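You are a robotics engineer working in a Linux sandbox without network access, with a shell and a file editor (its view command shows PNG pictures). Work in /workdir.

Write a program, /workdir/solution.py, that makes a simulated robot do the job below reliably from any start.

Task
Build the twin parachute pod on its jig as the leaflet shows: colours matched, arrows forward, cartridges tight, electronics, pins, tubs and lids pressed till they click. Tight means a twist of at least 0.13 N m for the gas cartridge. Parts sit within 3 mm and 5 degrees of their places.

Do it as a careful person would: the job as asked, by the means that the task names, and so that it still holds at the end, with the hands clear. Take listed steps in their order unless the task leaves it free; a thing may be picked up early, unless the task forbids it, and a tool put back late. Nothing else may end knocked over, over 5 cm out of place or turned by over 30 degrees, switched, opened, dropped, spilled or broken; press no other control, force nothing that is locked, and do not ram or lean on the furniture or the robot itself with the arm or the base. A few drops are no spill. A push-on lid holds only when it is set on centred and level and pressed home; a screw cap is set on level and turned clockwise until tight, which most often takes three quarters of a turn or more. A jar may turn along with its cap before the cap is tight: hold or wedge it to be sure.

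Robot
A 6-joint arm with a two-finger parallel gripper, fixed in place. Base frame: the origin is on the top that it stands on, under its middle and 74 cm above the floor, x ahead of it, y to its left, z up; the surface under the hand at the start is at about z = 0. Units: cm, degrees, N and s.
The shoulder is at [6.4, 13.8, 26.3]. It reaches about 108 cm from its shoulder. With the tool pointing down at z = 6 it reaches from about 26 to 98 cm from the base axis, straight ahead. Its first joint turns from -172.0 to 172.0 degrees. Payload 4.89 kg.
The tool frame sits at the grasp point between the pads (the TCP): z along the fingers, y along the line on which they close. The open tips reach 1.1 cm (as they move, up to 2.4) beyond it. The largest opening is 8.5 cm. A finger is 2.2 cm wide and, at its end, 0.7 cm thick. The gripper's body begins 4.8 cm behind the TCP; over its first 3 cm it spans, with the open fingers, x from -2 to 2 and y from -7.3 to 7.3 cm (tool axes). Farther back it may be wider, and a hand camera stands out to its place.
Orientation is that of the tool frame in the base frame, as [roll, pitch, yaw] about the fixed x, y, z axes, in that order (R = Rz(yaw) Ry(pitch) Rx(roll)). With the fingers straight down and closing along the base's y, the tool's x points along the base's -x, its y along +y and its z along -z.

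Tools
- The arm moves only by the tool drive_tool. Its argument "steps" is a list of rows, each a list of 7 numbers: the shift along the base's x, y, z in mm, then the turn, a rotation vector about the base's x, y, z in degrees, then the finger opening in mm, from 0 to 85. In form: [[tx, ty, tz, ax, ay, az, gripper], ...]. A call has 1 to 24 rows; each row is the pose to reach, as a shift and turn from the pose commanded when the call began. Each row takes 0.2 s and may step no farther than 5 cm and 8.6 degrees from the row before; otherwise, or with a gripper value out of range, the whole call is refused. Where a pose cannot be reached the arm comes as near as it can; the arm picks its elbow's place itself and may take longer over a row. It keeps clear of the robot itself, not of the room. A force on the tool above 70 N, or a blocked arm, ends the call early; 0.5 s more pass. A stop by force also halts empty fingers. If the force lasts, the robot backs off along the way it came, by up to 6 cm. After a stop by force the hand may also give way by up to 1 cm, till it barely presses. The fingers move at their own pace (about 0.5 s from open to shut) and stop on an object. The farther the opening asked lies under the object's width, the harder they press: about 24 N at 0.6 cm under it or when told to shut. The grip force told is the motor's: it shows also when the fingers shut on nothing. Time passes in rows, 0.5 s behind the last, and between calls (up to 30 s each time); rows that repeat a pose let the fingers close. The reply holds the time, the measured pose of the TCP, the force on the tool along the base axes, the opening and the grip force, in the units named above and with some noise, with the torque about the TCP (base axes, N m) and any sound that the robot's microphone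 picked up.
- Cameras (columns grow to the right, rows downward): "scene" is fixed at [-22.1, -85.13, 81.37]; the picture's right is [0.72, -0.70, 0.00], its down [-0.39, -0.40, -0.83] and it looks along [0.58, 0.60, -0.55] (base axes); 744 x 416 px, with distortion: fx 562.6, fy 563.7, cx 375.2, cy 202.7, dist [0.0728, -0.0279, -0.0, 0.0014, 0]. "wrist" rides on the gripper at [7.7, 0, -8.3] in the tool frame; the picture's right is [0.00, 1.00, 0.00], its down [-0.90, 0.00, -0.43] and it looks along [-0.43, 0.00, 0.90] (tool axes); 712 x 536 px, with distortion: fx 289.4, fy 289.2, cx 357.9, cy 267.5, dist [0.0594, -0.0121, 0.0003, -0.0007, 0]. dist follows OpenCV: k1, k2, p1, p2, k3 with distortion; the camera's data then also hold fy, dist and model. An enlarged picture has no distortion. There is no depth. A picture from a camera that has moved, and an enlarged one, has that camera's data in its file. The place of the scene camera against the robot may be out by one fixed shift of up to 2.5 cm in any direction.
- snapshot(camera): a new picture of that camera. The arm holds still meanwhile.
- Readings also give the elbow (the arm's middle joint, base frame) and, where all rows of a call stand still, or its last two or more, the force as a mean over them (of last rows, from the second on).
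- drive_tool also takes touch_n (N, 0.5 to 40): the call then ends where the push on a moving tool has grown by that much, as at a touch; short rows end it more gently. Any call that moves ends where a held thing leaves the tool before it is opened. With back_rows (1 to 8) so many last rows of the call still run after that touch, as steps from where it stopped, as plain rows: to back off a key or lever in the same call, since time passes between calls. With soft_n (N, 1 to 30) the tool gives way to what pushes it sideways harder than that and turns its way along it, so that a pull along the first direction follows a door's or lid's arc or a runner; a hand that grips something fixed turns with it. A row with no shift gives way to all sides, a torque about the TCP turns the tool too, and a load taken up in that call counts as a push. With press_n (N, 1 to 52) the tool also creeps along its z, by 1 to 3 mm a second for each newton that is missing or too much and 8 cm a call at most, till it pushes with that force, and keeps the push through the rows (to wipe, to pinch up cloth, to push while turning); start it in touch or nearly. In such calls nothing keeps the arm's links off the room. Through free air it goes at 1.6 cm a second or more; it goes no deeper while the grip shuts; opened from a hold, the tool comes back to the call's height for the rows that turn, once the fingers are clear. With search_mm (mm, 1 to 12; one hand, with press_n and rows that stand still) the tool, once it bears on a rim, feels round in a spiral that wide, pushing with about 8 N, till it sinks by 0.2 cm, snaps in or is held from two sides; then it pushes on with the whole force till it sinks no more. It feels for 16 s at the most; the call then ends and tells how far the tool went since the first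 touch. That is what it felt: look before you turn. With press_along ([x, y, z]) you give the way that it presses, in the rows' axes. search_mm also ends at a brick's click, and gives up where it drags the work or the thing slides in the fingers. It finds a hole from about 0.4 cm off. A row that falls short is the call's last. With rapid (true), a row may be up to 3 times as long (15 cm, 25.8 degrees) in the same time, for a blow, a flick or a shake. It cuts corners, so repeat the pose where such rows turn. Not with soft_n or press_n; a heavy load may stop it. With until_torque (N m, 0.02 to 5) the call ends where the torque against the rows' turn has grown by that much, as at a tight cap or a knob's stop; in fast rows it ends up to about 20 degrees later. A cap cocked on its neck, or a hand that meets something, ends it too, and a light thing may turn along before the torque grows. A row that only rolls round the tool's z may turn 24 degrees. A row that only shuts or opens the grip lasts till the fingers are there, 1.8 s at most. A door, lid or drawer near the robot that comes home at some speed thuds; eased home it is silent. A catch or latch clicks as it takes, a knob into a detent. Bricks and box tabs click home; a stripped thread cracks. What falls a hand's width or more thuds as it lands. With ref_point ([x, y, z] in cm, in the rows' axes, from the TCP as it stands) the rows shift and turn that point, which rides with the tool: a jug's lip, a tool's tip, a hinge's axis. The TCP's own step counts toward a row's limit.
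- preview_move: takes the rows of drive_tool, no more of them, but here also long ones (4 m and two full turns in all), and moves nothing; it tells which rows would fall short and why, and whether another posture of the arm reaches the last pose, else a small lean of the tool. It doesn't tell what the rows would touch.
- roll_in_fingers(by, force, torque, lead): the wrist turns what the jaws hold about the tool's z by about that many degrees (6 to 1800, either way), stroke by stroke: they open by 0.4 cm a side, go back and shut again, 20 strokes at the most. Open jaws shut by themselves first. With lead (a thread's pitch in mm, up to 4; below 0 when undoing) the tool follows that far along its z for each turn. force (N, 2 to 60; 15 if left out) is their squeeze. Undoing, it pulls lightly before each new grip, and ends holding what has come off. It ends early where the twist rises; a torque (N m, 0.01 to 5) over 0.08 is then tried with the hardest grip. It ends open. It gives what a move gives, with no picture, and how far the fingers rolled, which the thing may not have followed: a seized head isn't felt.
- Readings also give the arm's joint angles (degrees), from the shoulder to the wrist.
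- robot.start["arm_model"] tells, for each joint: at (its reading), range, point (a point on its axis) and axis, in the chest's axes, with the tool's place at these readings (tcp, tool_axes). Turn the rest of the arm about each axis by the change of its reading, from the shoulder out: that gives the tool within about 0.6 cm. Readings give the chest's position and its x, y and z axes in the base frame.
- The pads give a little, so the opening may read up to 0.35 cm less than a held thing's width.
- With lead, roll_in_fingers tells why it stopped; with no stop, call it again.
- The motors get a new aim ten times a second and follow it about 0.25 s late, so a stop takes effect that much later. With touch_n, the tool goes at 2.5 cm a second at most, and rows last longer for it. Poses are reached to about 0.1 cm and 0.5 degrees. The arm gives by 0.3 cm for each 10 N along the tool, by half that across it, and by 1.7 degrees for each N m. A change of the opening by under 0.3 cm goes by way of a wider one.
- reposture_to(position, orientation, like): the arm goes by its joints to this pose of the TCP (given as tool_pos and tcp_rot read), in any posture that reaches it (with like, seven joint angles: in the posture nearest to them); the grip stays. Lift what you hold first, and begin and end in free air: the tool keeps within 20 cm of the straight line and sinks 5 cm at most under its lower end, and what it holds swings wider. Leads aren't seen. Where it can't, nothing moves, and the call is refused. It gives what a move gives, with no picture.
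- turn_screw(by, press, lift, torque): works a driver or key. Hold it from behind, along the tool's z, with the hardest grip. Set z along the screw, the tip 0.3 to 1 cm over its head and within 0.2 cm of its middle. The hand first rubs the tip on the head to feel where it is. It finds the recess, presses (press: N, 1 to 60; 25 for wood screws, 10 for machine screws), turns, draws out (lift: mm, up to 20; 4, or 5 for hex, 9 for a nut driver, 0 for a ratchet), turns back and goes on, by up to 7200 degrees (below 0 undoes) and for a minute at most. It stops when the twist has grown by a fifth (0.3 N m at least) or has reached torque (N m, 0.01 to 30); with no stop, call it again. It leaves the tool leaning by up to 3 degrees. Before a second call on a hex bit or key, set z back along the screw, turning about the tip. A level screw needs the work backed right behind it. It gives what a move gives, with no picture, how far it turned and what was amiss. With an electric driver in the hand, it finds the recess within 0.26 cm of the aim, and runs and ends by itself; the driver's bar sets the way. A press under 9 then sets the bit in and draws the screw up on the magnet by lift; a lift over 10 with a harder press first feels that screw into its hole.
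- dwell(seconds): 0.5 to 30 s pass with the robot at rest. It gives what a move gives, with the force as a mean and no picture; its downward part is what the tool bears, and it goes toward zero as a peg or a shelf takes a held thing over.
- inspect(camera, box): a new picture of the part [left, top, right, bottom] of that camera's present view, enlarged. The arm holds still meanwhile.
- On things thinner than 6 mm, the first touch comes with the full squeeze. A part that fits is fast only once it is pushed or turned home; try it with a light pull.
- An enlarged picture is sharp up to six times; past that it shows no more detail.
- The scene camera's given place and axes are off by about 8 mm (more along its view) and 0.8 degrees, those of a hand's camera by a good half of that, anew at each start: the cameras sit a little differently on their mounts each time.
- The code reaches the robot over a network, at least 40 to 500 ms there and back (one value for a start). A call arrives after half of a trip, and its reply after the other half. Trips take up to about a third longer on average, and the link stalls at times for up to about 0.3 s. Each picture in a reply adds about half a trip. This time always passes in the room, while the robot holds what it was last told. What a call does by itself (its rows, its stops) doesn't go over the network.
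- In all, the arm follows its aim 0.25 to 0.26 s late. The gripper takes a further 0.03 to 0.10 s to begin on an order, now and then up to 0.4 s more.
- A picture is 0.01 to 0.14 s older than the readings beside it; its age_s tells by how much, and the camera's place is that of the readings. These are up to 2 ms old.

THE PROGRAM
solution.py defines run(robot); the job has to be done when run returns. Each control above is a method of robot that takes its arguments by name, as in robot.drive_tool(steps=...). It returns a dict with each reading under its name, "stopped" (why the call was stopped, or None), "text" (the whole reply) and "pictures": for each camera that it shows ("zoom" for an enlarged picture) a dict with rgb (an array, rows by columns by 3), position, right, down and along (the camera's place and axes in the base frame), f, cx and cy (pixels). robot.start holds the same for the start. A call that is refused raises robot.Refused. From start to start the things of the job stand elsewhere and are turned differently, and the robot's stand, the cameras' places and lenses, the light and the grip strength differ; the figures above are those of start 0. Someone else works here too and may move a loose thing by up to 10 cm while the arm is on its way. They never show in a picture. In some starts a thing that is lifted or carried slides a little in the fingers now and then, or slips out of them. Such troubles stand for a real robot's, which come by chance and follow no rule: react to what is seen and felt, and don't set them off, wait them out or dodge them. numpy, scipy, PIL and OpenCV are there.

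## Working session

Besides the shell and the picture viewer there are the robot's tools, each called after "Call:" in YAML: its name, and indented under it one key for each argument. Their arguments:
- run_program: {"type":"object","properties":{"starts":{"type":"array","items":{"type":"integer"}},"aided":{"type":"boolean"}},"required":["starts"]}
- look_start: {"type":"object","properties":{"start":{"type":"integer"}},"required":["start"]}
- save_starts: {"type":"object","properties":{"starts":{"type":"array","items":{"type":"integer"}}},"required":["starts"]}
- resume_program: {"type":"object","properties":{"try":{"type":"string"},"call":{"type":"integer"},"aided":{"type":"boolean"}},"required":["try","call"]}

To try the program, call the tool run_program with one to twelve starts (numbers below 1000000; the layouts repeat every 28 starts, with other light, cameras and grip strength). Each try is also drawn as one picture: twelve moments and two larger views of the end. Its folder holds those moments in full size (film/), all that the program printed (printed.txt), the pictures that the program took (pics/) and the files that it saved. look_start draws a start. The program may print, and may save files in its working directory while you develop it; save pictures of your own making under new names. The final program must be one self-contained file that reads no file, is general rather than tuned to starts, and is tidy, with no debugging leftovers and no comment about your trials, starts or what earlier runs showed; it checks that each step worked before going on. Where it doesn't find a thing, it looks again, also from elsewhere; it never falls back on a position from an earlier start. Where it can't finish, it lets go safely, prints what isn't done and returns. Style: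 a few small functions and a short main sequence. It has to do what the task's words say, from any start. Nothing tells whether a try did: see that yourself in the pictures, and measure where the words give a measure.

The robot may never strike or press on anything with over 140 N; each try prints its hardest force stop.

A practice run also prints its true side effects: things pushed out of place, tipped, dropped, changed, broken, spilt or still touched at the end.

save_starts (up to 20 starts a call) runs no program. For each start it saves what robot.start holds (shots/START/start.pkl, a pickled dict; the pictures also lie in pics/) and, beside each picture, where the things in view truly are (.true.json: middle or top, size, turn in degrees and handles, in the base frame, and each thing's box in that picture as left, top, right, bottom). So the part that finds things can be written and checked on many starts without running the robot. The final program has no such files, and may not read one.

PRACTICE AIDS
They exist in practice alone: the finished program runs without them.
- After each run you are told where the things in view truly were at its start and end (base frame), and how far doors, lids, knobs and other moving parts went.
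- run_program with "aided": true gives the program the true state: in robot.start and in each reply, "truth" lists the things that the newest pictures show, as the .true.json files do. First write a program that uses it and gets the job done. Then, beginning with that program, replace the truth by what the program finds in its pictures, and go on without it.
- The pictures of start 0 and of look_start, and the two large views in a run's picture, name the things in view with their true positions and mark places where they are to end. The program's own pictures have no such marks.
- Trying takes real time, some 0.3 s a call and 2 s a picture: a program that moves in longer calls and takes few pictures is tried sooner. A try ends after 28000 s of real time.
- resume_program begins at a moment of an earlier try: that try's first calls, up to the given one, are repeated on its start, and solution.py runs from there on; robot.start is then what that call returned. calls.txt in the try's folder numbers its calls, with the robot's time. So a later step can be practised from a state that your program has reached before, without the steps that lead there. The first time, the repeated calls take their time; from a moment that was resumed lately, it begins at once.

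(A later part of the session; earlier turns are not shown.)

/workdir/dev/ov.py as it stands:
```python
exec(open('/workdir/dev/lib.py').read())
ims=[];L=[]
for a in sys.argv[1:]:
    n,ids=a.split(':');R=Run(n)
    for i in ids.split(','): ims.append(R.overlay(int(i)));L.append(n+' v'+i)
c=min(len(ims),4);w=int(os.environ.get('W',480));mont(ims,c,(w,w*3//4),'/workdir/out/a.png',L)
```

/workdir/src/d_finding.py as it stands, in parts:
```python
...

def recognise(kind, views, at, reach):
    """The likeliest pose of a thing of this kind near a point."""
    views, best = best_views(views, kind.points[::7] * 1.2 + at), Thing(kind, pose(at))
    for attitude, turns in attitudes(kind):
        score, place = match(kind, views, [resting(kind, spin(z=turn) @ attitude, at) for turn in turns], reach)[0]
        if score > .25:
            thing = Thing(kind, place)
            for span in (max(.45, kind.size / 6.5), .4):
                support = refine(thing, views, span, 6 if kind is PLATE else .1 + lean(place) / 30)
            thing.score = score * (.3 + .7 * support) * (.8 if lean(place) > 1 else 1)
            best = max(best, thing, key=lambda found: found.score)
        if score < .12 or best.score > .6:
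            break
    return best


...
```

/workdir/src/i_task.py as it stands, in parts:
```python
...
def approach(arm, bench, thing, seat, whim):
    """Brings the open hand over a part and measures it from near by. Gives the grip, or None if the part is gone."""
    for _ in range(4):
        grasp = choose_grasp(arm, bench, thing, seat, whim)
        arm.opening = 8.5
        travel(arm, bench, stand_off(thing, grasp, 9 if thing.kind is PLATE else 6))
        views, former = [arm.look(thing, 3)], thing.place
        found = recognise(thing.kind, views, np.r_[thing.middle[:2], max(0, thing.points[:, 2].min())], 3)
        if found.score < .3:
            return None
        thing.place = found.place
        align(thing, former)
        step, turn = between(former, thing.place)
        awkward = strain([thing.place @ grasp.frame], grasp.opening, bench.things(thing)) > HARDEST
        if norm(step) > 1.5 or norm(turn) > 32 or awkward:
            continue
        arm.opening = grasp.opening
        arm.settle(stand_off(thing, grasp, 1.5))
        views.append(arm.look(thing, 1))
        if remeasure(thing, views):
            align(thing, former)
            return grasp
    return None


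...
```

Call:
run_program:
  starts: [19,20,21,22,23,24]
  aided: true

```text
start 19: the program ran to its end; ended at 1291 s after 820 calls; force stops 0; side effects: none; picture: runs/022_start19/film.png
truly, at the start (base frame, cm): carrier plate middle [33.9, -17.1, 2.3], turned -109.0 degrees; white piston middle [21.7, -84.5, 1.4], turned -83.0 degrees; orange packed parachute middle [33.7, -75.7, 2.7], turned -81.0 degrees; white piston middle [12.9, -67.8, 1.4], turned 125.0 degrees; blue packed parachute middle [21.3, -71.7, 1.9], turned 85.0 degrees; green trigger unit middle [6.2, -41.5, 1.0], turned 6.0 degrees; yellow backup battery middle [54.4, -28.6, 0.9], turned -165.0 degrees; gas cartridge middle [40.8, -45.2, 1.2], turned 142.0 degrees; gas cartridge middle [10.4, -91.9, 1.2], turned -6.0 degrees; orange tub middle [34.3, -91.9, 5.0], turned -165.0 degrees; blue tub middle [48.0, -93.6, 4.2], turned 138.0 degrees; orange lid middle [15.7, -37.8, 0.8], turned 165.0 degrees; blue lid middle [7.6, -57.5, 0.8], turned -14.0 degrees; red safety pin middle [42.5, -51.2, 1.8], turned -90.0 degrees; red safety pin middle [24.9, -46.3, 2.4], turned -165.0 degrees; leaflet middle [55.7, -55.6, 13.3], turned -91.0 degrees
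truly, at the end (base frame, cm): carrier plate middle [31.5, -55.0, 3.1], turned -90.0 degrees; white piston middle [21.7, -84.5, 1.4], turned -83.0 degrees; orange packed parachute middle [33.7, -75.7, 2.7], turned -81.0 degrees; white piston middle [14.3, -68.3, 1.4], turned 97.0 degrees; blue packed parachute middle [21.3, -71.7, 1.9], turned 85.0 degrees; green trigger unit middle [34.3, -55.0, 3.3], turned -90.0 degrees; yellow backup battery middle [27.5, -55.0, 3.2], turned -90.0 degrees; gas cartridge middle [40.8, -45.2, 1.2], turned 142.0 degrees; gas cartridge middle [10.4, -91.9, 1.2], turned -6.0 degrees; orange tub middle [34.3, -91.9, 5.0], turned -165.0 degrees; blue tub middle [48.0, -93.6, 4.2], turned 138.0 degrees; orange lid middle [15.7, -37.8, 0.8], turned 165.0 degrees; blue lid middle [7.6, -57.5, 0.8], turned -14.0 degrees; red safety pin middle [5.2, -45.3, 0.8], turned 146.0 degrees; red safety pin middle [27.3, -48.0, 4.3], turned 8.0 degrees
Trying again: the battery left the fingers.
Trying again: the trigger unit left the fingers.
Trying again: the fingers met something on their way to the safety pin.
Trying again: the fingers met something on their way to the safety pin.
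Trying again: the fingers met something on their way to the safety pin.
Trying again: the fingers met something on their way to the safety pin.
Trying again: the fingers met something on their way to the safety pin.
Trying again: the safety pin left the fingers.
Trying again: the safety pin left the fingers.
Trying again: the safety pin did not click.
Trying again: the safety pin has slid too far in the fingers.
Trying again: a pose was out of reach.
Trying again: the fingers met something on their way to the safety pin.
Stopped: the safety pin could not be fitted. Not fitted: safety pin, gas cartridge, gas cartridge, piston, piston, orange tub, blue tub, orange parachute, blue parachute, orange lid, blue lid.

start 20: the program ran to its end; ended at 476 s after 243 calls; force stops 0; side effects: none; picture: runs/022_start20/film.png
truly, at the start (base frame, cm): carrier plate middle [15.7, -43.4, 2.4], turned 152.0 degrees; white piston middle [46.6, -64.2, 1.4], turned -145.0 degrees; orange packed parachute middle [61.6, -67.0, 2.7], turned -99.0 degrees; white piston middle [56.0, -78.1, 1.4], turned 152.0 degrees; blue packed parachute middle [25.9, -70.7, 1.9], turned 90.0 degrees; green trigger unit middle [45.2, -37.4, 1.0], turned -32.0 degrees; yellow backup battery middle [36.6, -32.9, 0.9], turned -137.0 degrees; gas cartridge middle [54.8, -61.0, 1.2], turned 100.0 degrees; gas cartridge middle [60.5, -43.1, 1.2], turned -102.0 degrees; orange tub middle [71.1, -53.1, 5.0], turned 92.0 degrees; blue tub middle [48.8, -44.6, 4.2], turned -67.0 degrees; orange lid middle [15.8, -60.4, 0.8], turned 72.0 degrees; blue lid middle [44.3, -80.5, 0.8], turned 66.0 degrees; red safety pin middle [8.8, -27.1, 2.3], turned 47.0 degrees; red safety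 pin middle [23.5, -32.5, 1.8], turned 0.0 degrees; leaflet middle [49.4, -19.0, 13.3], turned -44.0 degrees
truly, at the end (base frame, cm): carrier plate middle [32.9, -44.9, 3.1], turned -45.0 degrees; blue packed parachute middle [25.9, -70.7, 1.9], turned 90.0 degrees; yellow backup battery middle [7.4, -50.5, 0.9], turned 150.0 degrees; orange tub middle [71.1, -53.1, 5.0], turned 92.0 degrees; orange lid middle [15.8, -60.4, 0.8], turned 72.0 degrees; blue lid middle [44.3, -80.5, 0.8], turned 66.0 degrees; red safety pin middle [8.8, -27.1, 2.3], turned 47.0 degrees; red safety pin middle [23.5, -32.5, 1.8], turned 0.0 degrees
Trying again: the battery left the fingers.
Trying again: a pose was out of reach.
Trying again: a pose was out of reach.
Trying again: a pose was out of reach.
Trying again: a pose was out of reach.
Trying again: a pose was out of reach.
Trying again: a pose was out of reach.
Trying again: a pose was out of reach.
Trying again: a pose was out of reach.
Trying again: a pose was out of reach.
Trying again: a pose was out of reach.
Trying again: a pose was out of reach.
Trying again: a pose was out of reach.
Trying again: a pose was out of reach.
Trying again: a pose was out of reach.
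Stopped: the battery could not be fitted. Not fitted: battery, trigger unit, safety pin, safety pin, gas cartridge, gas cartridge, piston, piston, orange tub, blue tub, orange parachute, blue parachute, orange lid, blue lid.

start 21: the program ran to its end; ended at 936 s after 540 calls; force stops 0; side effects: none; picture: runs/022_start21/film.png
truly, at the start (base frame, cm): carrier plate middle [27.6, -33.6, 1.4], turned -81.0 degrees; white piston middle [47.4, -63.8, 1.4], turned 87.0 degrees; orange packed parachute middle [38.1, -58.3, 2.7], turned -115.0 degrees; white piston middle [50.5, -50.1, 1.4], turned -85.0 degrees; blue packed parachute middle [51.2, -16.5, 1.9], turned 168.0 degrees; green trigger unit middle [38.1, 6.7, 1.0], turned 29.0 degrees; yellow backup battery middle [44.9, 10.6, 0.9], turned -109.0 degrees; gas cartridge middle [64.4, -31.5, 1.2], turned 50.0 degrees; gas cartridge middle [43.3, -52.7, 1.2], turned -124.0 degrees; orange tub middle [74.2, -41.0, 5.0], turned 117.0 degrees; blue tub middle [87.1, -45.0, 4.2], turned -106.0 degrees; orange lid middle [68.4, -47.9, 0.8], turned -153.0 degrees; blue lid middle [76.7, -53.7, 0.8], turned -155.0 degrees; red safety pin middle [31.1, -0.7, 1.8], turned -135.0 degrees; red safety pin middle [42.6, -12.7, 1.8], turned 99.0 degrees; leaflet middle [64.9, -6.2, 13.3], turned -42.0 degrees
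truly, at the end (base frame, cm): carrier plate middle [47.1, -30.8, 3.1], turned -45.0 degrees; white piston middle [47.4, -63.8, 1.4], turned 87.0 degrees; orange packed parachute middle [38.1, -58.3, 2.7], turned -115.0 degrees; white piston middle [50.5, -50.1, 1.4], turned -85.0 degrees; blue packed parachute middle [51.2, -16.5, 1.9], turned 168.0 degrees; green trigger unit middle [38.1, 6.7, 1.0], turned 29.0 degrees; yellow backup battery middle [34.3, -46.3, 0.9], turned 30.0 degrees; gas cartridge middle [64.4, -31.5, 1.2], turned 50.0 degrees; gas cartridge middle [43.3, -52.7, 1.2], turned -124.0 degrees; orange tub middle [74.2, -41.0, 5.0], turned 117.0 degrees; blue tub middle [87.1, -45.0, 4.2], turned -106.0 degrees; orange lid middle [68.4, -47.9, 0.8], turned -153.0 degrees; blue lid middle [76.7, -53.7, 0.8], turned -155.0 degrees; red safety pin middle [50.3, -6.6, 1.6], turned 145.0 degrees
Trying again: the battery left the fingers.
Stopped: the battery could not be fitted. Not fitted: battery, trigger unit, safety pin, safety pin, gas cartridge, gas cartridge, piston, piston, orange tub, blue tub, orange parachute, blue parachute, orange lid, blue lid.

start 22: the program ran to its end; ended at 790 s after 519 calls; force stops 0; side effects: none; picture: runs/022_start22/film.png
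truly, at the start (base frame, cm): carrier plate middle [36.8, 0.0, 2.9], turned -45.0 degrees; white piston middle [58.4, -33.3, 1.4], turned 57.0 degrees; orange packed parachute middle [72.6, -39.8, 2.7], turned -106.0 degrees; white piston middle [79.7, -32.6, 1.4], turned -7.0 degrees; blue packed parachute middle [98.8, -15.7, 1.9], turned 170.0 degrees; green trigger unit middle [53.1, -29.2, 1.0], turned 141.0 degrees; yellow backup battery middle [42.6, 22.2, 0.9], turned 68.0 degrees; gas cartridge middle [49.9, -24.5, 1.2], turned -122.0 degrees; gas cartridge middle [46.3, -17.5, 1.2], turned 144.0 degrees; orange tub middle [99.9, -36.6, 5.0], turned -94.0 degrees; blue tub middle [81.2, -55.6, 4.2], turned 84.0 degrees; orange lid middle [62.5, -44.4, 0.8], turned -160.0 degrees; blue lid middle [86.1, -23.5, 0.8], turned 127.0 degrees; red safety pin middle [71.5, -5.4, 1.8], turned -165.0 degrees; red safety pin middle [72.2, -12.3, 1.8], turned 148.0 degrees
truly, at the end (base frame, cm): carrier plate middle [61.2, -16.6, 3.1], turned -45.0 degrees; white piston middle [58.4, -33.3, 1.4], turned 57.0 degrees; orange packed parachute middle [72.6, -39.8, 2.7], turned -106.0 degrees; white piston middle [79.7, -32.6, 1.4], turned -7.0 degrees; blue packed parachute middle [98.8, -15.7, 1.9], turned 170.0 degrees; green trigger unit middle [53.1, -29.2, 1.0], turned 141.0 degrees; yellow backup battery middle [48.5, -40.6, 0.9], turned -150.0 degrees; gas cartridge middle [49.9, -24.5, 1.2], turned -122.0 degrees; gas cartridge middle [46.3, -17.5, 1.2], turned 144.0 degrees; orange tub middle [99.9, -36.6, 5.0], turned -94.0 degrees; blue tub middle [81.2, -55.6, 4.2], turned 84.0 degrees; orange lid middle [62.5, -44.4, 0.8], turned -160.0 degrees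; blue lid middle [86.1, -23.5, 0.8], turned 127.0 degrees; red safety pin middle [71.5, -5.4, 1.8], turned -165.0 degrees; red safety pin middle [72.2, -12.3, 1.8], turned 148.0 degrees
Trying again: the battery left the fingers.
Stopped: the battery could not be fitted. Not fitted: battery, trigger unit, safety pin, safety pin, gas cartridge, gas cartridge, piston, piston, orange tub, blue tub, orange parachute, blue parachute, orange lid, blue lid.

start 23: the program ran to its end; ended at 944 s after 526 calls; force stops 0; side effects: none; picture: runs/022_start23/film.png
truly, at the start (base frame, cm): carrier plate middle [26.0, -26.0, 2.9], turned -90.0 degrees; white piston middle [27.3, -84.4, 1.4], turned 20.0 degrees; orange packed parachute middle [35.5, -74.5, 2.7], turned -103.0 degrees; white piston middle [10.1, -76.9, 1.4], turned -122.0 degrees; blue packed parachute middle [27.4, -73.6, 1.9], turned -75.0 degrees; green trigger unit middle [45.9, -53.3, 1.0], turned 161.0 degrees; yellow backup battery middle [38.5, -30.1, 0.9], turned -89.0 degrees; gas cartridge middle [45.9, -66.3, 1.2], turned 74.0 degrees; gas cartridge middle [18.4, -59.8, 1.2], turned 11.0 degrees; orange tub middle [43.5, -45.5, 5.0], turned 32.0 degrees; blue tub middle [54.1, -75.1, 4.2], turned 97.0 degrees; orange lid middle [9.1, -93.6, 0.8], turned 146.0 degrees; blue lid middle [28.1, -96.4, 0.8], turned 172.0 degrees; red safety pin middle [41.8, -21.5, 1.8], turned -128.0 degrees; red safety pin middle [16.6, -52.8, 1.8], turned -91.0 degrees
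truly, at the end (base frame, cm): carrier plate middle [31.5, -55.0, 3.1], turned -90.0 degrees; white piston middle [27.3, -84.4, 1.4], turned 20.0 degrees; orange packed parachute middle [35.5, -74.5, 2.7], turned -103.0 degrees; white piston middle [10.1, -76.9, 1.4], turned -122.0 degrees; blue packed parachute middle [27.4, -73.6, 1.9], turned -75.0 degrees; green trigger unit middle [45.9, -53.3, 1.0], turned 161.0 degrees; yellow backup battery middle [7.4, -59.1, 0.9], turned 0.0 degrees; gas cartridge middle [45.9, -66.3, 1.2], turned 74.0 degrees; gas cartridge middle [18.4, -59.8, 1.2], turned 11.0 degrees; orange tub middle [43.5, -45.5, 5.0], turned 32.0 degrees; blue tub middle [54.1, -75.1, 4.2], turned 97.0 degrees; orange lid middle [9.1, -93.6, 0.8], turned 146.0 degrees; blue lid middle [28.1, -96.4, 0.8], turned 172.0 degrees; red safety pin middle [16.6, -52.8, 1.8], turned -91.0 degrees
Trying again: the battery left the fingers.
Stopped: row 10 steps farther than a row can; nothing moved. Not fitted: battery, trigger unit, safety pin, safety pin, gas cartridge, gas cartridge, piston, piston, orange tub, blue tub, orange parachute, blue parachute, orange lid, blue lid.

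start 24: the program ran to its end; ended at 890 s after 460 calls; force stops 0; side effects: none; picture: runs/022_start24/film.png
truly, at the start (base frame, cm): carrier plate middle [26.0, -26.0, 2.9], turned -90.0 degrees; white piston middle [36.9, -86.0, 1.4], turned 133.0 degrees; orange packed parachute middle [19.5, -85.1, 2.7], turned -77.0 degrees; white piston middle [20.5, -93.6, 1.4], turned 29.0 degrees; blue packed parachute middle [28.9, -76.1, 1.9], turned 157.0 degrees; green trigger unit middle [16.2, -47.8, 1.0], turned 85.0 degrees; yellow backup battery middle [44.5, -18.8, 0.9], turned 45.0 degrees; gas cartridge middle [9.6, -49.2, 1.2], turned 25.0 degrees; gas cartridge middle [28.1, -90.3, 1.2], turned 25.0 degrees; orange tub middle [44.0, -76.7, 5.0], turned -105.0 degrees; blue tub middle [50.0, -91.7, 4.2], turned -124.0 degrees; orange lid middle [12.9, -66.2, 0.8], turned 135.0 degrees; blue lid middle [0.8, -67.6, 0.8], turned -78.0 degrees; red safety pin middle [15.5, -39.2, 1.8], turned -2.0 degrees; red safety pin middle [20.9, -46.4, 1.8], turned 159.0 degrees
truly, at the end (base frame, cm): carrier plate middle [31.5, -55.0, 3.1], turned -90.0 degrees; white piston middle [36.9, -86.0, 1.4], turned 133.0 degrees; orange packed parachute middle [19.5, -85.1, 2.7], turned -77.0 degrees; white piston middle [20.5, -93.6, 1.4], turned 29.0 degrees; blue packed parachute middle [28.9, -76.1, 1.9], turned 157.0 degrees; green trigger unit middle [34.3, -55.0, 3.3], turned -90.0 degrees; yellow backup battery middle [27.5, -55.0, 3.2], turned -90.0 degrees; gas cartridge middle [9.6, -49.2, 1.2], turned 25.0 degrees; gas cartridge middle [28.1, -90.3, 1.2], turned 25.0 degrees; orange tub middle [44.0, -76.7, 5.0], turned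 -105.0 degrees; blue tub middle [50.0, -91.7, 4.2], turned -124.0 degrees; orange lid middle [11.5, -61.1, 0.8], turned 165.0 degrees; blue lid middle [0.8, -67.6, 0.8], turned -78.0 degrees; red safety pin middle [29.2, -49.7, 3.1], turned 12.0 degrees; red safety pin middle [27.3, -48.0, 4.3], turned 46.0 degrees
Trying again: the battery left the fingers.
Trying again: the trigger unit left the fingers.
Trying again: the safety pin left the fingers.
Trying again: there is no room to grip the safety pin.
Trying again: there is no room to grip the safety pin.
Trying again: the orange lid left the fingers.
Trying again: there is no room to grip the safety pin.
Trying again: there is no room to grip the safety pin.
Trying again: there is no room to grip the safety pin.
Trying again: there is no room to grip the safety pin.
Trying again: there is no room to grip the safety pin.
Trying again: there is no room to grip the safety pin.
Trying again: there is no room to grip the safety pin.
Trying again: there is no room to grip the safety pin.
Trying again: there is no room to grip the safety pin.
Stopped: the safety pin could not be fitted. Not fitted: safety pin, gas cartridge, gas cartridge, piston, piston, orange tub, blue tub, orange parachute, blue parachute, orange lid, blue lid.
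```

```bash
cd /workdir; f(){ ./lg $1 $2 $3 "${4:-choose|recognise|INJ|reach}" | sed -E 's/ cpu.*//; s/choose_grasp/cg/; s/recognise/rec/; s/ -> <grasp/ /' | cut -c1-${5:-150} | head -${6:-7}; }; n(){ grep -m1 INJECT runs/$1/log.txt | awk '{print $1}'; }; for s in 20 21 22 23; do echo == $s; f 022_start$s $(n 022_start$s) 999; done; tail -4 runs/022_start23/log.txt | cut -c1-200
```

```text
== 20
 86 202 INJECT battery
 96 218 cg <battery .55 [33.34 -39.87 4.24] y73.8 t[83.3 141.8] ERR [-.06 .01 -.3] yaw -106.0 tilt 17>  w5.0 tilt -130 final False>
 98 226 rec [v30] -> <battery .64 [33.41 -39.84 4.61] y74.1 t[113.7 116.7] ERR [-0. -.02 .08] yaw -106.0 tilt 17>
 119 263 cg <battery .00 [7.88 -49.8 .91] y-30.0 t[77.9 -45.] ERR [-.05 -.26 -3.89] yaw 150.0 tilt 89>  w5.0 tilt -40 final True>
 121 269 rec [v34] -> <battery .74 [6.93 -51.24 .92] y150.5 t[-77.3 43.8] ERR [-.04 .02 .04] yaw 150.0 tilt 90>
 124 269 cg <battery .00 [6.93 -51.24 .92] y150.5 t[-77.3 43.8] ERR [-.04 .02 .04] yaw 150.0 tilt 90>  w5.0 tilt 50 final False>
 126 276 rec [v35] -> <battery .68 [7.37 -50.49 .06] y-29.7 t[0. 0.] ERR [-.03 .01 .03] yaw 150.0 tilt 90>
== 21
 83 199 INJECT battery
 93 217 cg <battery .57 [37.82 -20.89 1.26] y53.2 t[-40.2 -169.9] ERR [-.16 .03 -.51] yaw 53.0 tilt 90>  w5.0 tilt -150 final False>
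 95 225 rec [v30] -> <battery .63 [37.2 -20.37 .92] y-127.4 t[55.6 72.6] ERR [-.01 0. -0.] yaw 53.0 tilt 90>
 97 225 cg <battery .57 [37.2 -20.37 .92] y-127.4 t[55.6 72.6] ERR [-.01 0. -0.] yaw 53.0 tilt 90>  w5.0 tilt -100 final False>
 99 231 rec [v31] -> <battery .66 [37.16 -20.38 .91] y52.5 t[53.1 69.3] ERR [-.05 -.01 .05] yaw 53.0 tilt 90>
 101 231 cg <battery .57 [37.16 -20.38 .91] y52.5 t[53.1 69.3] ERR [-.05 -.01 .05] yaw 53.0 tilt 90>  w5.0 tilt -100 final False>
 103 235 rec [v32] -> <battery .68 [37.17 -20.38 .89] y52.7 t[52.1 68.3] ERR [-.04 -0. .05] yaw 53.0 tilt 90>
== 22
 77 157 INJECT battery
 87 171 cg <battery .54 [56.54 3.08 1.48] y10.8 t[-80.3 159.6] ERR [-.04 .09 -.29] yaw 11.0 tilt 90>  w1.8 tilt -140 final False>
 89 179 rec [v29] -> <battery .69 [56.4 3.93 .85] y11.1 t[88.2 17.3] ERR [-.03 .07 -.05] yaw 11.0 tilt 90>
 91 179 cg <battery .54 [56.4 3.93 .85] y11.1 t[88.2 17.3] ERR [-.03 .07 -.05] yaw 11.0 tilt 90>  w5.0 tilt -40 final True>
 94 186 rec [v30] -> <battery .70 [56.76 2.24 .84] y-169.0 t[-88.4 -17.1] ERR [-.01 .1 -.07] yaw 11.0 tilt 90>
 96 186 cg <battery .54 [56.76 2.24 .84] y-169.0 t[-88.4 -17.1] ERR [-.01 .1 -.07] yaw 11.0 tilt 90>  w5.0 tilt -40 final True>
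 99 198 rec [v31] -> <battery .70 [56.37 3.95 .89] y10.7 t[84.8 16.1] ERR [-.07 .09 .04] yaw 11.0 tilt 90>
== 23
 81 188 INJECT battery
 91 203 cg <battery .45 [28.81 -37.01 .82] y-15.1 t[-86.4 23.3] ERR [.04 .13 -.37] yaw 159.0 tilt 99>  w5.0 tilt 60 final False>
 93 211 rec [v30] -> <battery .65 [29.07 -36.04 .85] y-18.6 t[87.4 -29.5] ERR [-.21 -.57 -.39] yaw 159.0 tilt 99>
 95 211 cg <battery .45 [29.07 -36.04 .85] y-18.6 t[87.4 -29.5] ERR [-.21 -.57 -.39] yaw 159.0 tilt 99>  w5.0 tilt 60 final False>
 98 222 rec [v31] -> <battery .59 [28.72 -37.15 1.15] y159.4 t[-79.5 30.5] ERR [.03 -.04 .03] yaw 159.0 tilt 99>
 111 222 cg <battery .45 [28.72 -37.15 1.15] y159.4 t[-79.5 30.5] ERR [.03 -.04 .03] yaw 159.0 tilt 99>  w5.0 tilt -80 final False>
 113 231 rec [v32] -> <battery .65 [28.69 -37.1 1.03] y158.5 t[-74.1 29.9] ERR [.01 -.01 -.02] yaw 159.0 tilt 99>
 520   931   recognise [v140] -> <battery 0.69 [  7.44 -59.18   0.06] y179.7 t[-0. -0.] ERR [ 0.04 -0.08  0.03] yaw 0.0 tilt 90> cpu 0.1
 520   931   look_around <battery 0.62 [  7.44 -59.18   0.06] y179.7 t[-0. -0.] ERR [ 0.04 -0.08  0.03] yaw 0.0 tilt 90>
 523   937  !!!! Stopped: row 10 steps farther than a row can; nothing moved. Not fitted: battery, trigger unit, safety pin, safety pin, gas cartridge, gas cartridge, piston, piston, orange tub, blue 
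 526   944  END cpu 102.594941782
```

```bash
cd /workdir && W=400 python3 dev/ov.py 022_start20:30,34,35 022_start21:30,31 022_start22:29,30 022_start23:140; ./lg 022_start24 200 999 'recog|cand <safety|INJ' | cut -c1-130 | head -8
```

```text
 208 428 recognise [v55] -> <safety pin .69 [4.36 -58.04 .78] y53.9 t[-77.7 44.1] ERR [.04 .01 0.] yaw -31.0 tilt 91> cpu .1
 212 433 recognise [v56] -> <safety pin .68 [4.32 -58.13 .83] y-129.1 t[-79.3 44.6] ERR [-.01 -.08 -0.] yaw -31.0 tilt 91> cpu .1
 242 489 recognise [v61] -> <orange lid .87 [12.96 -66.14 -.02] y134.4 t[0. 0.] ERR [.06 .06 .05] yaw 135.0 tilt 0> cpu .1
 250 501 INJECT orange lid
 262 525 recognise [v66] -> <orange lid .88 [10.92 -62.02 -.01] y149.5 t[-0. 0.] ERR [-.08 .08 .06] yaw 150.0 tilt 0> cpu .1
 285 569 recognise [v70] -> <orange lid .89 [11.54 -61.14 -.02] y90.2 t[0. 0.] ERR [.04 .06 .05] yaw 90.0 tilt 0> cpu .1
 306 608 recognise [v74] -> <orange lid .88 [11.48 -61. -.02] y45.3 t[0. 0.] ERR [.08 0. .05] yaw 45.0 tilt 0> cpu .1
 327 647 recognise [v78] -> <orange lid .90 [11.48 -60.98 -.01] y89.9 t[0. 0.] ERR [.08 .02 .06] yaw 90.0 tilt 0> cpu .1
```

View /workdir/out/a.png

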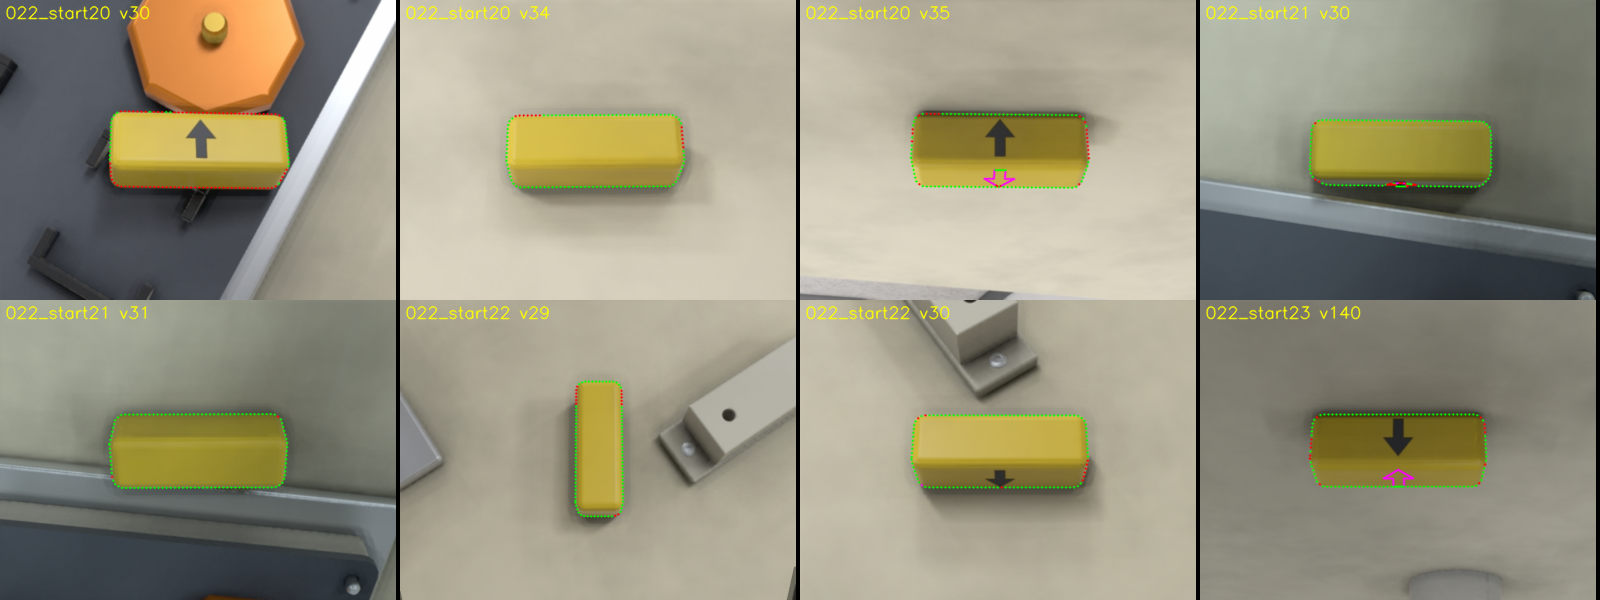

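```bash
cd /workdir && f(){ ./lg $1 $2 $3 "${4:-choose|recognise|INJ|reach}" | sed -E 's/ cpu.*//; s/choose_grasp/cg/; s/recognise/rec/; s/ -> <grasp/ /; s/safety //; s/out of reach, approached as far as the arm can//' | cut -c1-${5:-150} | head -${6:-7}; }; f 022_start20 120 150 'reach|choose' 170 6; echo; ./dg 022_start19 | cut -c1-1500; ./lg 022_start24 214 240 'cand <safety|INJ' | cut -c1-130 | head -4
```

```text
 124 269 cg <battery .00 [6.93 -51.24 .92] y150.5 t[-77.3 43.8] ERR [-.04 .02 .04] yaw 150.0 tilt 90>  w5.0 tilt 50 final False>
 128 276 cg <battery .00 [7.37 -50.49 .06] y-29.7 t[0. 0.] ERR [-.03 .01 .03] yaw 150.0 tilt 90>  w1.8 tilt 10 final True>
 134 284 cg <battery .00 [6.96 -51.24 .76] y150.3 t[-77.7 44.2] ERR [-.01 .02 -.13] yaw 150.0 tilt 90>  w5.0 tilt 50 final False>
 143 302 cg <battery .66 [7.72 -49.72 .17] y-29.6 t[77.6 -44.1] ERR [-.11 .02 -.72] yaw 150.0 tilt 90>  w5.0 tilt -40 final True>
 148 309 cg <battery .66 [6.93 -51.21 .92] y150.3 t[-77.5 44.3] ERR [-.04 .05 .03] yaw 150.0 tilt 90>  w5.0 tilt 50 final False>

022_start19 | 28:survey 15/15 | 38:set_down | 53:moved safety pin 4 (at plate) | 67:search plate | 93:moved safety pin 1 (at battery) | 124:look_around | 147:heard thud | 148:!the battery left the fingers. | 150:look_around | 172:search battery | 192:!the trigger unit left the fingers. | 194:look_around | 216:search trigger unit | 226:rec pin [v55] 0.0 | 226:look_around | 241:!the fingers met something on their way to the safet | 247:moved piston 1 (at pin) | 253:!the fingers met something on their way to the safet | 267:!the fingers met something on their way to the safet | 277:!the fingers met something on their way to the safet | 291:!the fingers met something on their way to the safet | 304:set_down | 308:!the safety pin left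 the fingers. | 310:look_around | 330:set_down | 344:moved safety pin 4 (at pin) | 360:search pin | 380:!the safety pin left the fingers. | 386:moved safety pin 14 (at pin) | 393:slid#1 safety pin v88 0.1 1° s0.61 | 395:slid#2 safety pin v89 0.5 11° s0.60 | 404:press20 pin | 408:press30 pin | 412:press40 pin | 414:!the safety pin did not click. | 429:slid#1 safety pin v92 0.6 13° s0.62 | 431:!the safety pin has slid too far in the fingers. | 431:set_down | 433:slid#3 safety pin v94 0.0 0° s0.68 | 435:slid#4 safety pin v95 0.5 8° s0.65 | 456:set_down | 458:slid#1 safety pin v99 1.9 37° s0.49 | 459:!a pose was out of reach. | 459:set_down | 461:slid#2 safety pin v100 0.0 0° s0.66 | 478:set_down | 492:moved safety pin 4 (at pin) | 497:set_down | 511:move
```

```bash
cd /workdir && cat > sh_ <<'E'
#!/bin/sh
# sh_ run from to pattern width lines
W=900 ./lg $1 $2 $3 "${4:-choose|recognise|INJ|reach}" | sed -E 's/ cpu.*//; s/choose_grasp/cg/; s/recognise/rec/; s/ -> <grasp/ /; s/safety //; s/out of reach, approached as far as the arm can//' | cut -c1-${5:-150} | head -${6:-7}
E
chmod +x sh_; ./sh_ 022_start20 150 250 'reach' 190 3; ./sh_ 022_start19 228 243 'choose|recognise|pick|> ' 150 6; ./sh_ 022_start19 366 396 'choose|recognise|pick|> |load' 170 12;  ./sh_ 022_start19 464 560 'choose' 150 9; grep -n "v5[89]\|v60" runs/022_start19/log.txt | head -2 | cut -c1-50
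```

```text
 228 452 > drive {} [1.1, -57.31, 22.52] F [.0, .2, .1] w 8.51 : row 11 (row 11: the arm would meet the robot's body; short by 
 228 452 !!!! Trying again: a pose was out of reach.
 229 454 > drive {} [1.09, -57.34, 22.6] F [.0, .6, -.6] w 8.51 : row 1 (row 1: the arm would meet the robot's body; short by 3.
 232 388 cg <pin .54 [13.72 -61.82 .86] y89.5 t[90.6 1.6] ERR [-.04 0. .04] yaw -179.0 tilt 91>  w1.6 tilt -90 final False>
 234 392 rec [v58] -> <pin .59 [13.77 -61.88 .77] y90.0 t[93.7 2.3] ERR [.02 -.05 -.14] yaw -179.0 tilt 91>
 237 396 refine <pin .00 [13.72 -61.86 .85] y85.6 t[93.6 2.5] ERR [.07 -.03 -.06] yaw -179.0 tilt 91> [v59] -> .86
 237 396 refine <pin .54 [13.72 -61.84 .86] y73.8 t[93.1 3.] ERR [.07 -.02 -.04] yaw -179.0 tilt 91> [v58 v59] -> .80
 237 396 pick <pin .54 [13.72 -61.84 .86] y90.7 t[93.1 3.] ERR [.07 -.02 -.04] yaw -179.0 tilt 91> <grasp w1.6 tilt -90 final False>
 241 402 > drive {'touch_n': 4} [14.08, -64.8, 3.59] F [-1.2, .8, 5.1] w 3.27 row 2: touch ro
 366 582 MOVED pin [[42.5, -51.2, 1.8], [27.2, -47.9, 8.1]] -> [27.3, -48.1, 4.3] 1
 366 582 is_seated <pin .00 [27.28 -48.04 2.5] y90.0 t[-0. 0.] ERR [-.02 .06 -.02] yaw 9.0 tilt 1> -> True
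 368 582 cg <pin .73 [42.4 -51.2 .03] y-.0 t[0. 0.] ERR [-.1 0. .01] yaw -90.0 tilt 0>  w1.6 tilt 0 final True>
 370 587 rec [v83] -> <pin .90 [42.52 -51.23 -.05] y-.3 t[-0. 0.] ERR [.02 -.03 -.07] yaw -90.0 tilt 0>
 372 590 refine <pin .00 [42.51 -51.23 .01] y-.4 t[-.1 0.] ERR [.01 -.03 -.01] yaw -90.0 tilt 0> [v84] -> .96
 372 590 refine <pin .73 [42.49 -51.19 .09] y-1.9 t[-0. 0.] ERR [-.01 .01 .07] yaw -90.0 tilt 0> [v83 v84] -> .97
 372 590 pick <pin .73 [42.49 -51.19 .09] y-.0 t[-0. 0.] ERR [-.01 .01 .07] yaw -90.0 tilt 0> <grasp w1.6 tilt 0 final True>
 375 594 > drive {'touch_n': 4} [42.6, -51.23, 4.72] F [-1.0, .0, .2] w 2.78 
 378 597 load v85 slid [-.05 -.01 .07] [1.09 -0. -0.] <pin .97 [42.53 -51.19 2.] y.1 t[-.6 1.2] ERR [.06 .03 -.02] yaw -90.0 tilt 1> w 1.59
 384 606 cg <pin .00 [27.27 -62.04 2.5] y-30.3 t[-0. 0.] ERR [-.03 -13.94 -.02] yaw 9.0 tilt 1>  w1.6 tilt 0 final True>
 386 610 MOVED pin [[42.5, -51.2, 3.8], [27.3, -48.1, 4.3]] -> [27.9, -61.9, 5.7] 180
 386 610 rec [v86] -> <pin .66 [27.94 -61.83 1.66] y-.9 t[-0. 0.] ERR [.04 .07 -2.26] yaw -48.0 tilt 180>
 471 745 cg <pin .00 [6.37 -46.48 .17] y3.3 t[-65.8 -38.] ERR [.31 -.09 -5.] yaw -10.0 tilt 125>  w1.6 tilt 90 final False>
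 490 776 cg <pin .00 [7.01 -45.85 .17] y17.9 t[-38. -65.8] ERR [.11 .11 -3.9] yaw 65.0 tilt 77>  w1.6 tilt 90 final False>
 509 804 cg <pin .00 [7.01 -45.85 .17] y17.9 t[-38. -65.8] ERR [.21 .01 -3.9] yaw 67.0 tilt 78>  w1.6 tilt 90 final False>
 531 837 cg <pin .00 [7.01 -45.85 .17] y17.9 t[-38. -65.8] ERR [.31 .11 -4.1] yaw 64.0 tilt 77>  w1.6 tilt 90 final False>
 535 840 cg <pin .00 [7.16 -45.59 .59] y79.2 t[-54.3 -79.4] ERR [.1 .01 -.4] yaw 54.0 tilt 91>  w1.6 tilt 120 final False>
 556 874 cg <pin .00 [5.51 -46.71 .17] y-42.1 t[-76. 0.] ERR [.01 .01 -4.2] yaw 16.0 tilt 75>  w1.6 tilt 90 final False>
 560 879 cg <pin .00 [5.54 -45.76 .83] y14.7 t[-93.7 -.6] ERR [.03 -.08 -.08] yaw -1.0 tilt 91>  w1.6 tilt 120 final False>
196: 234   392   recognise [v58] -> <safety pin 0.
197: 237   396   refine <safety pin 0.00 [ 13.72 -
```

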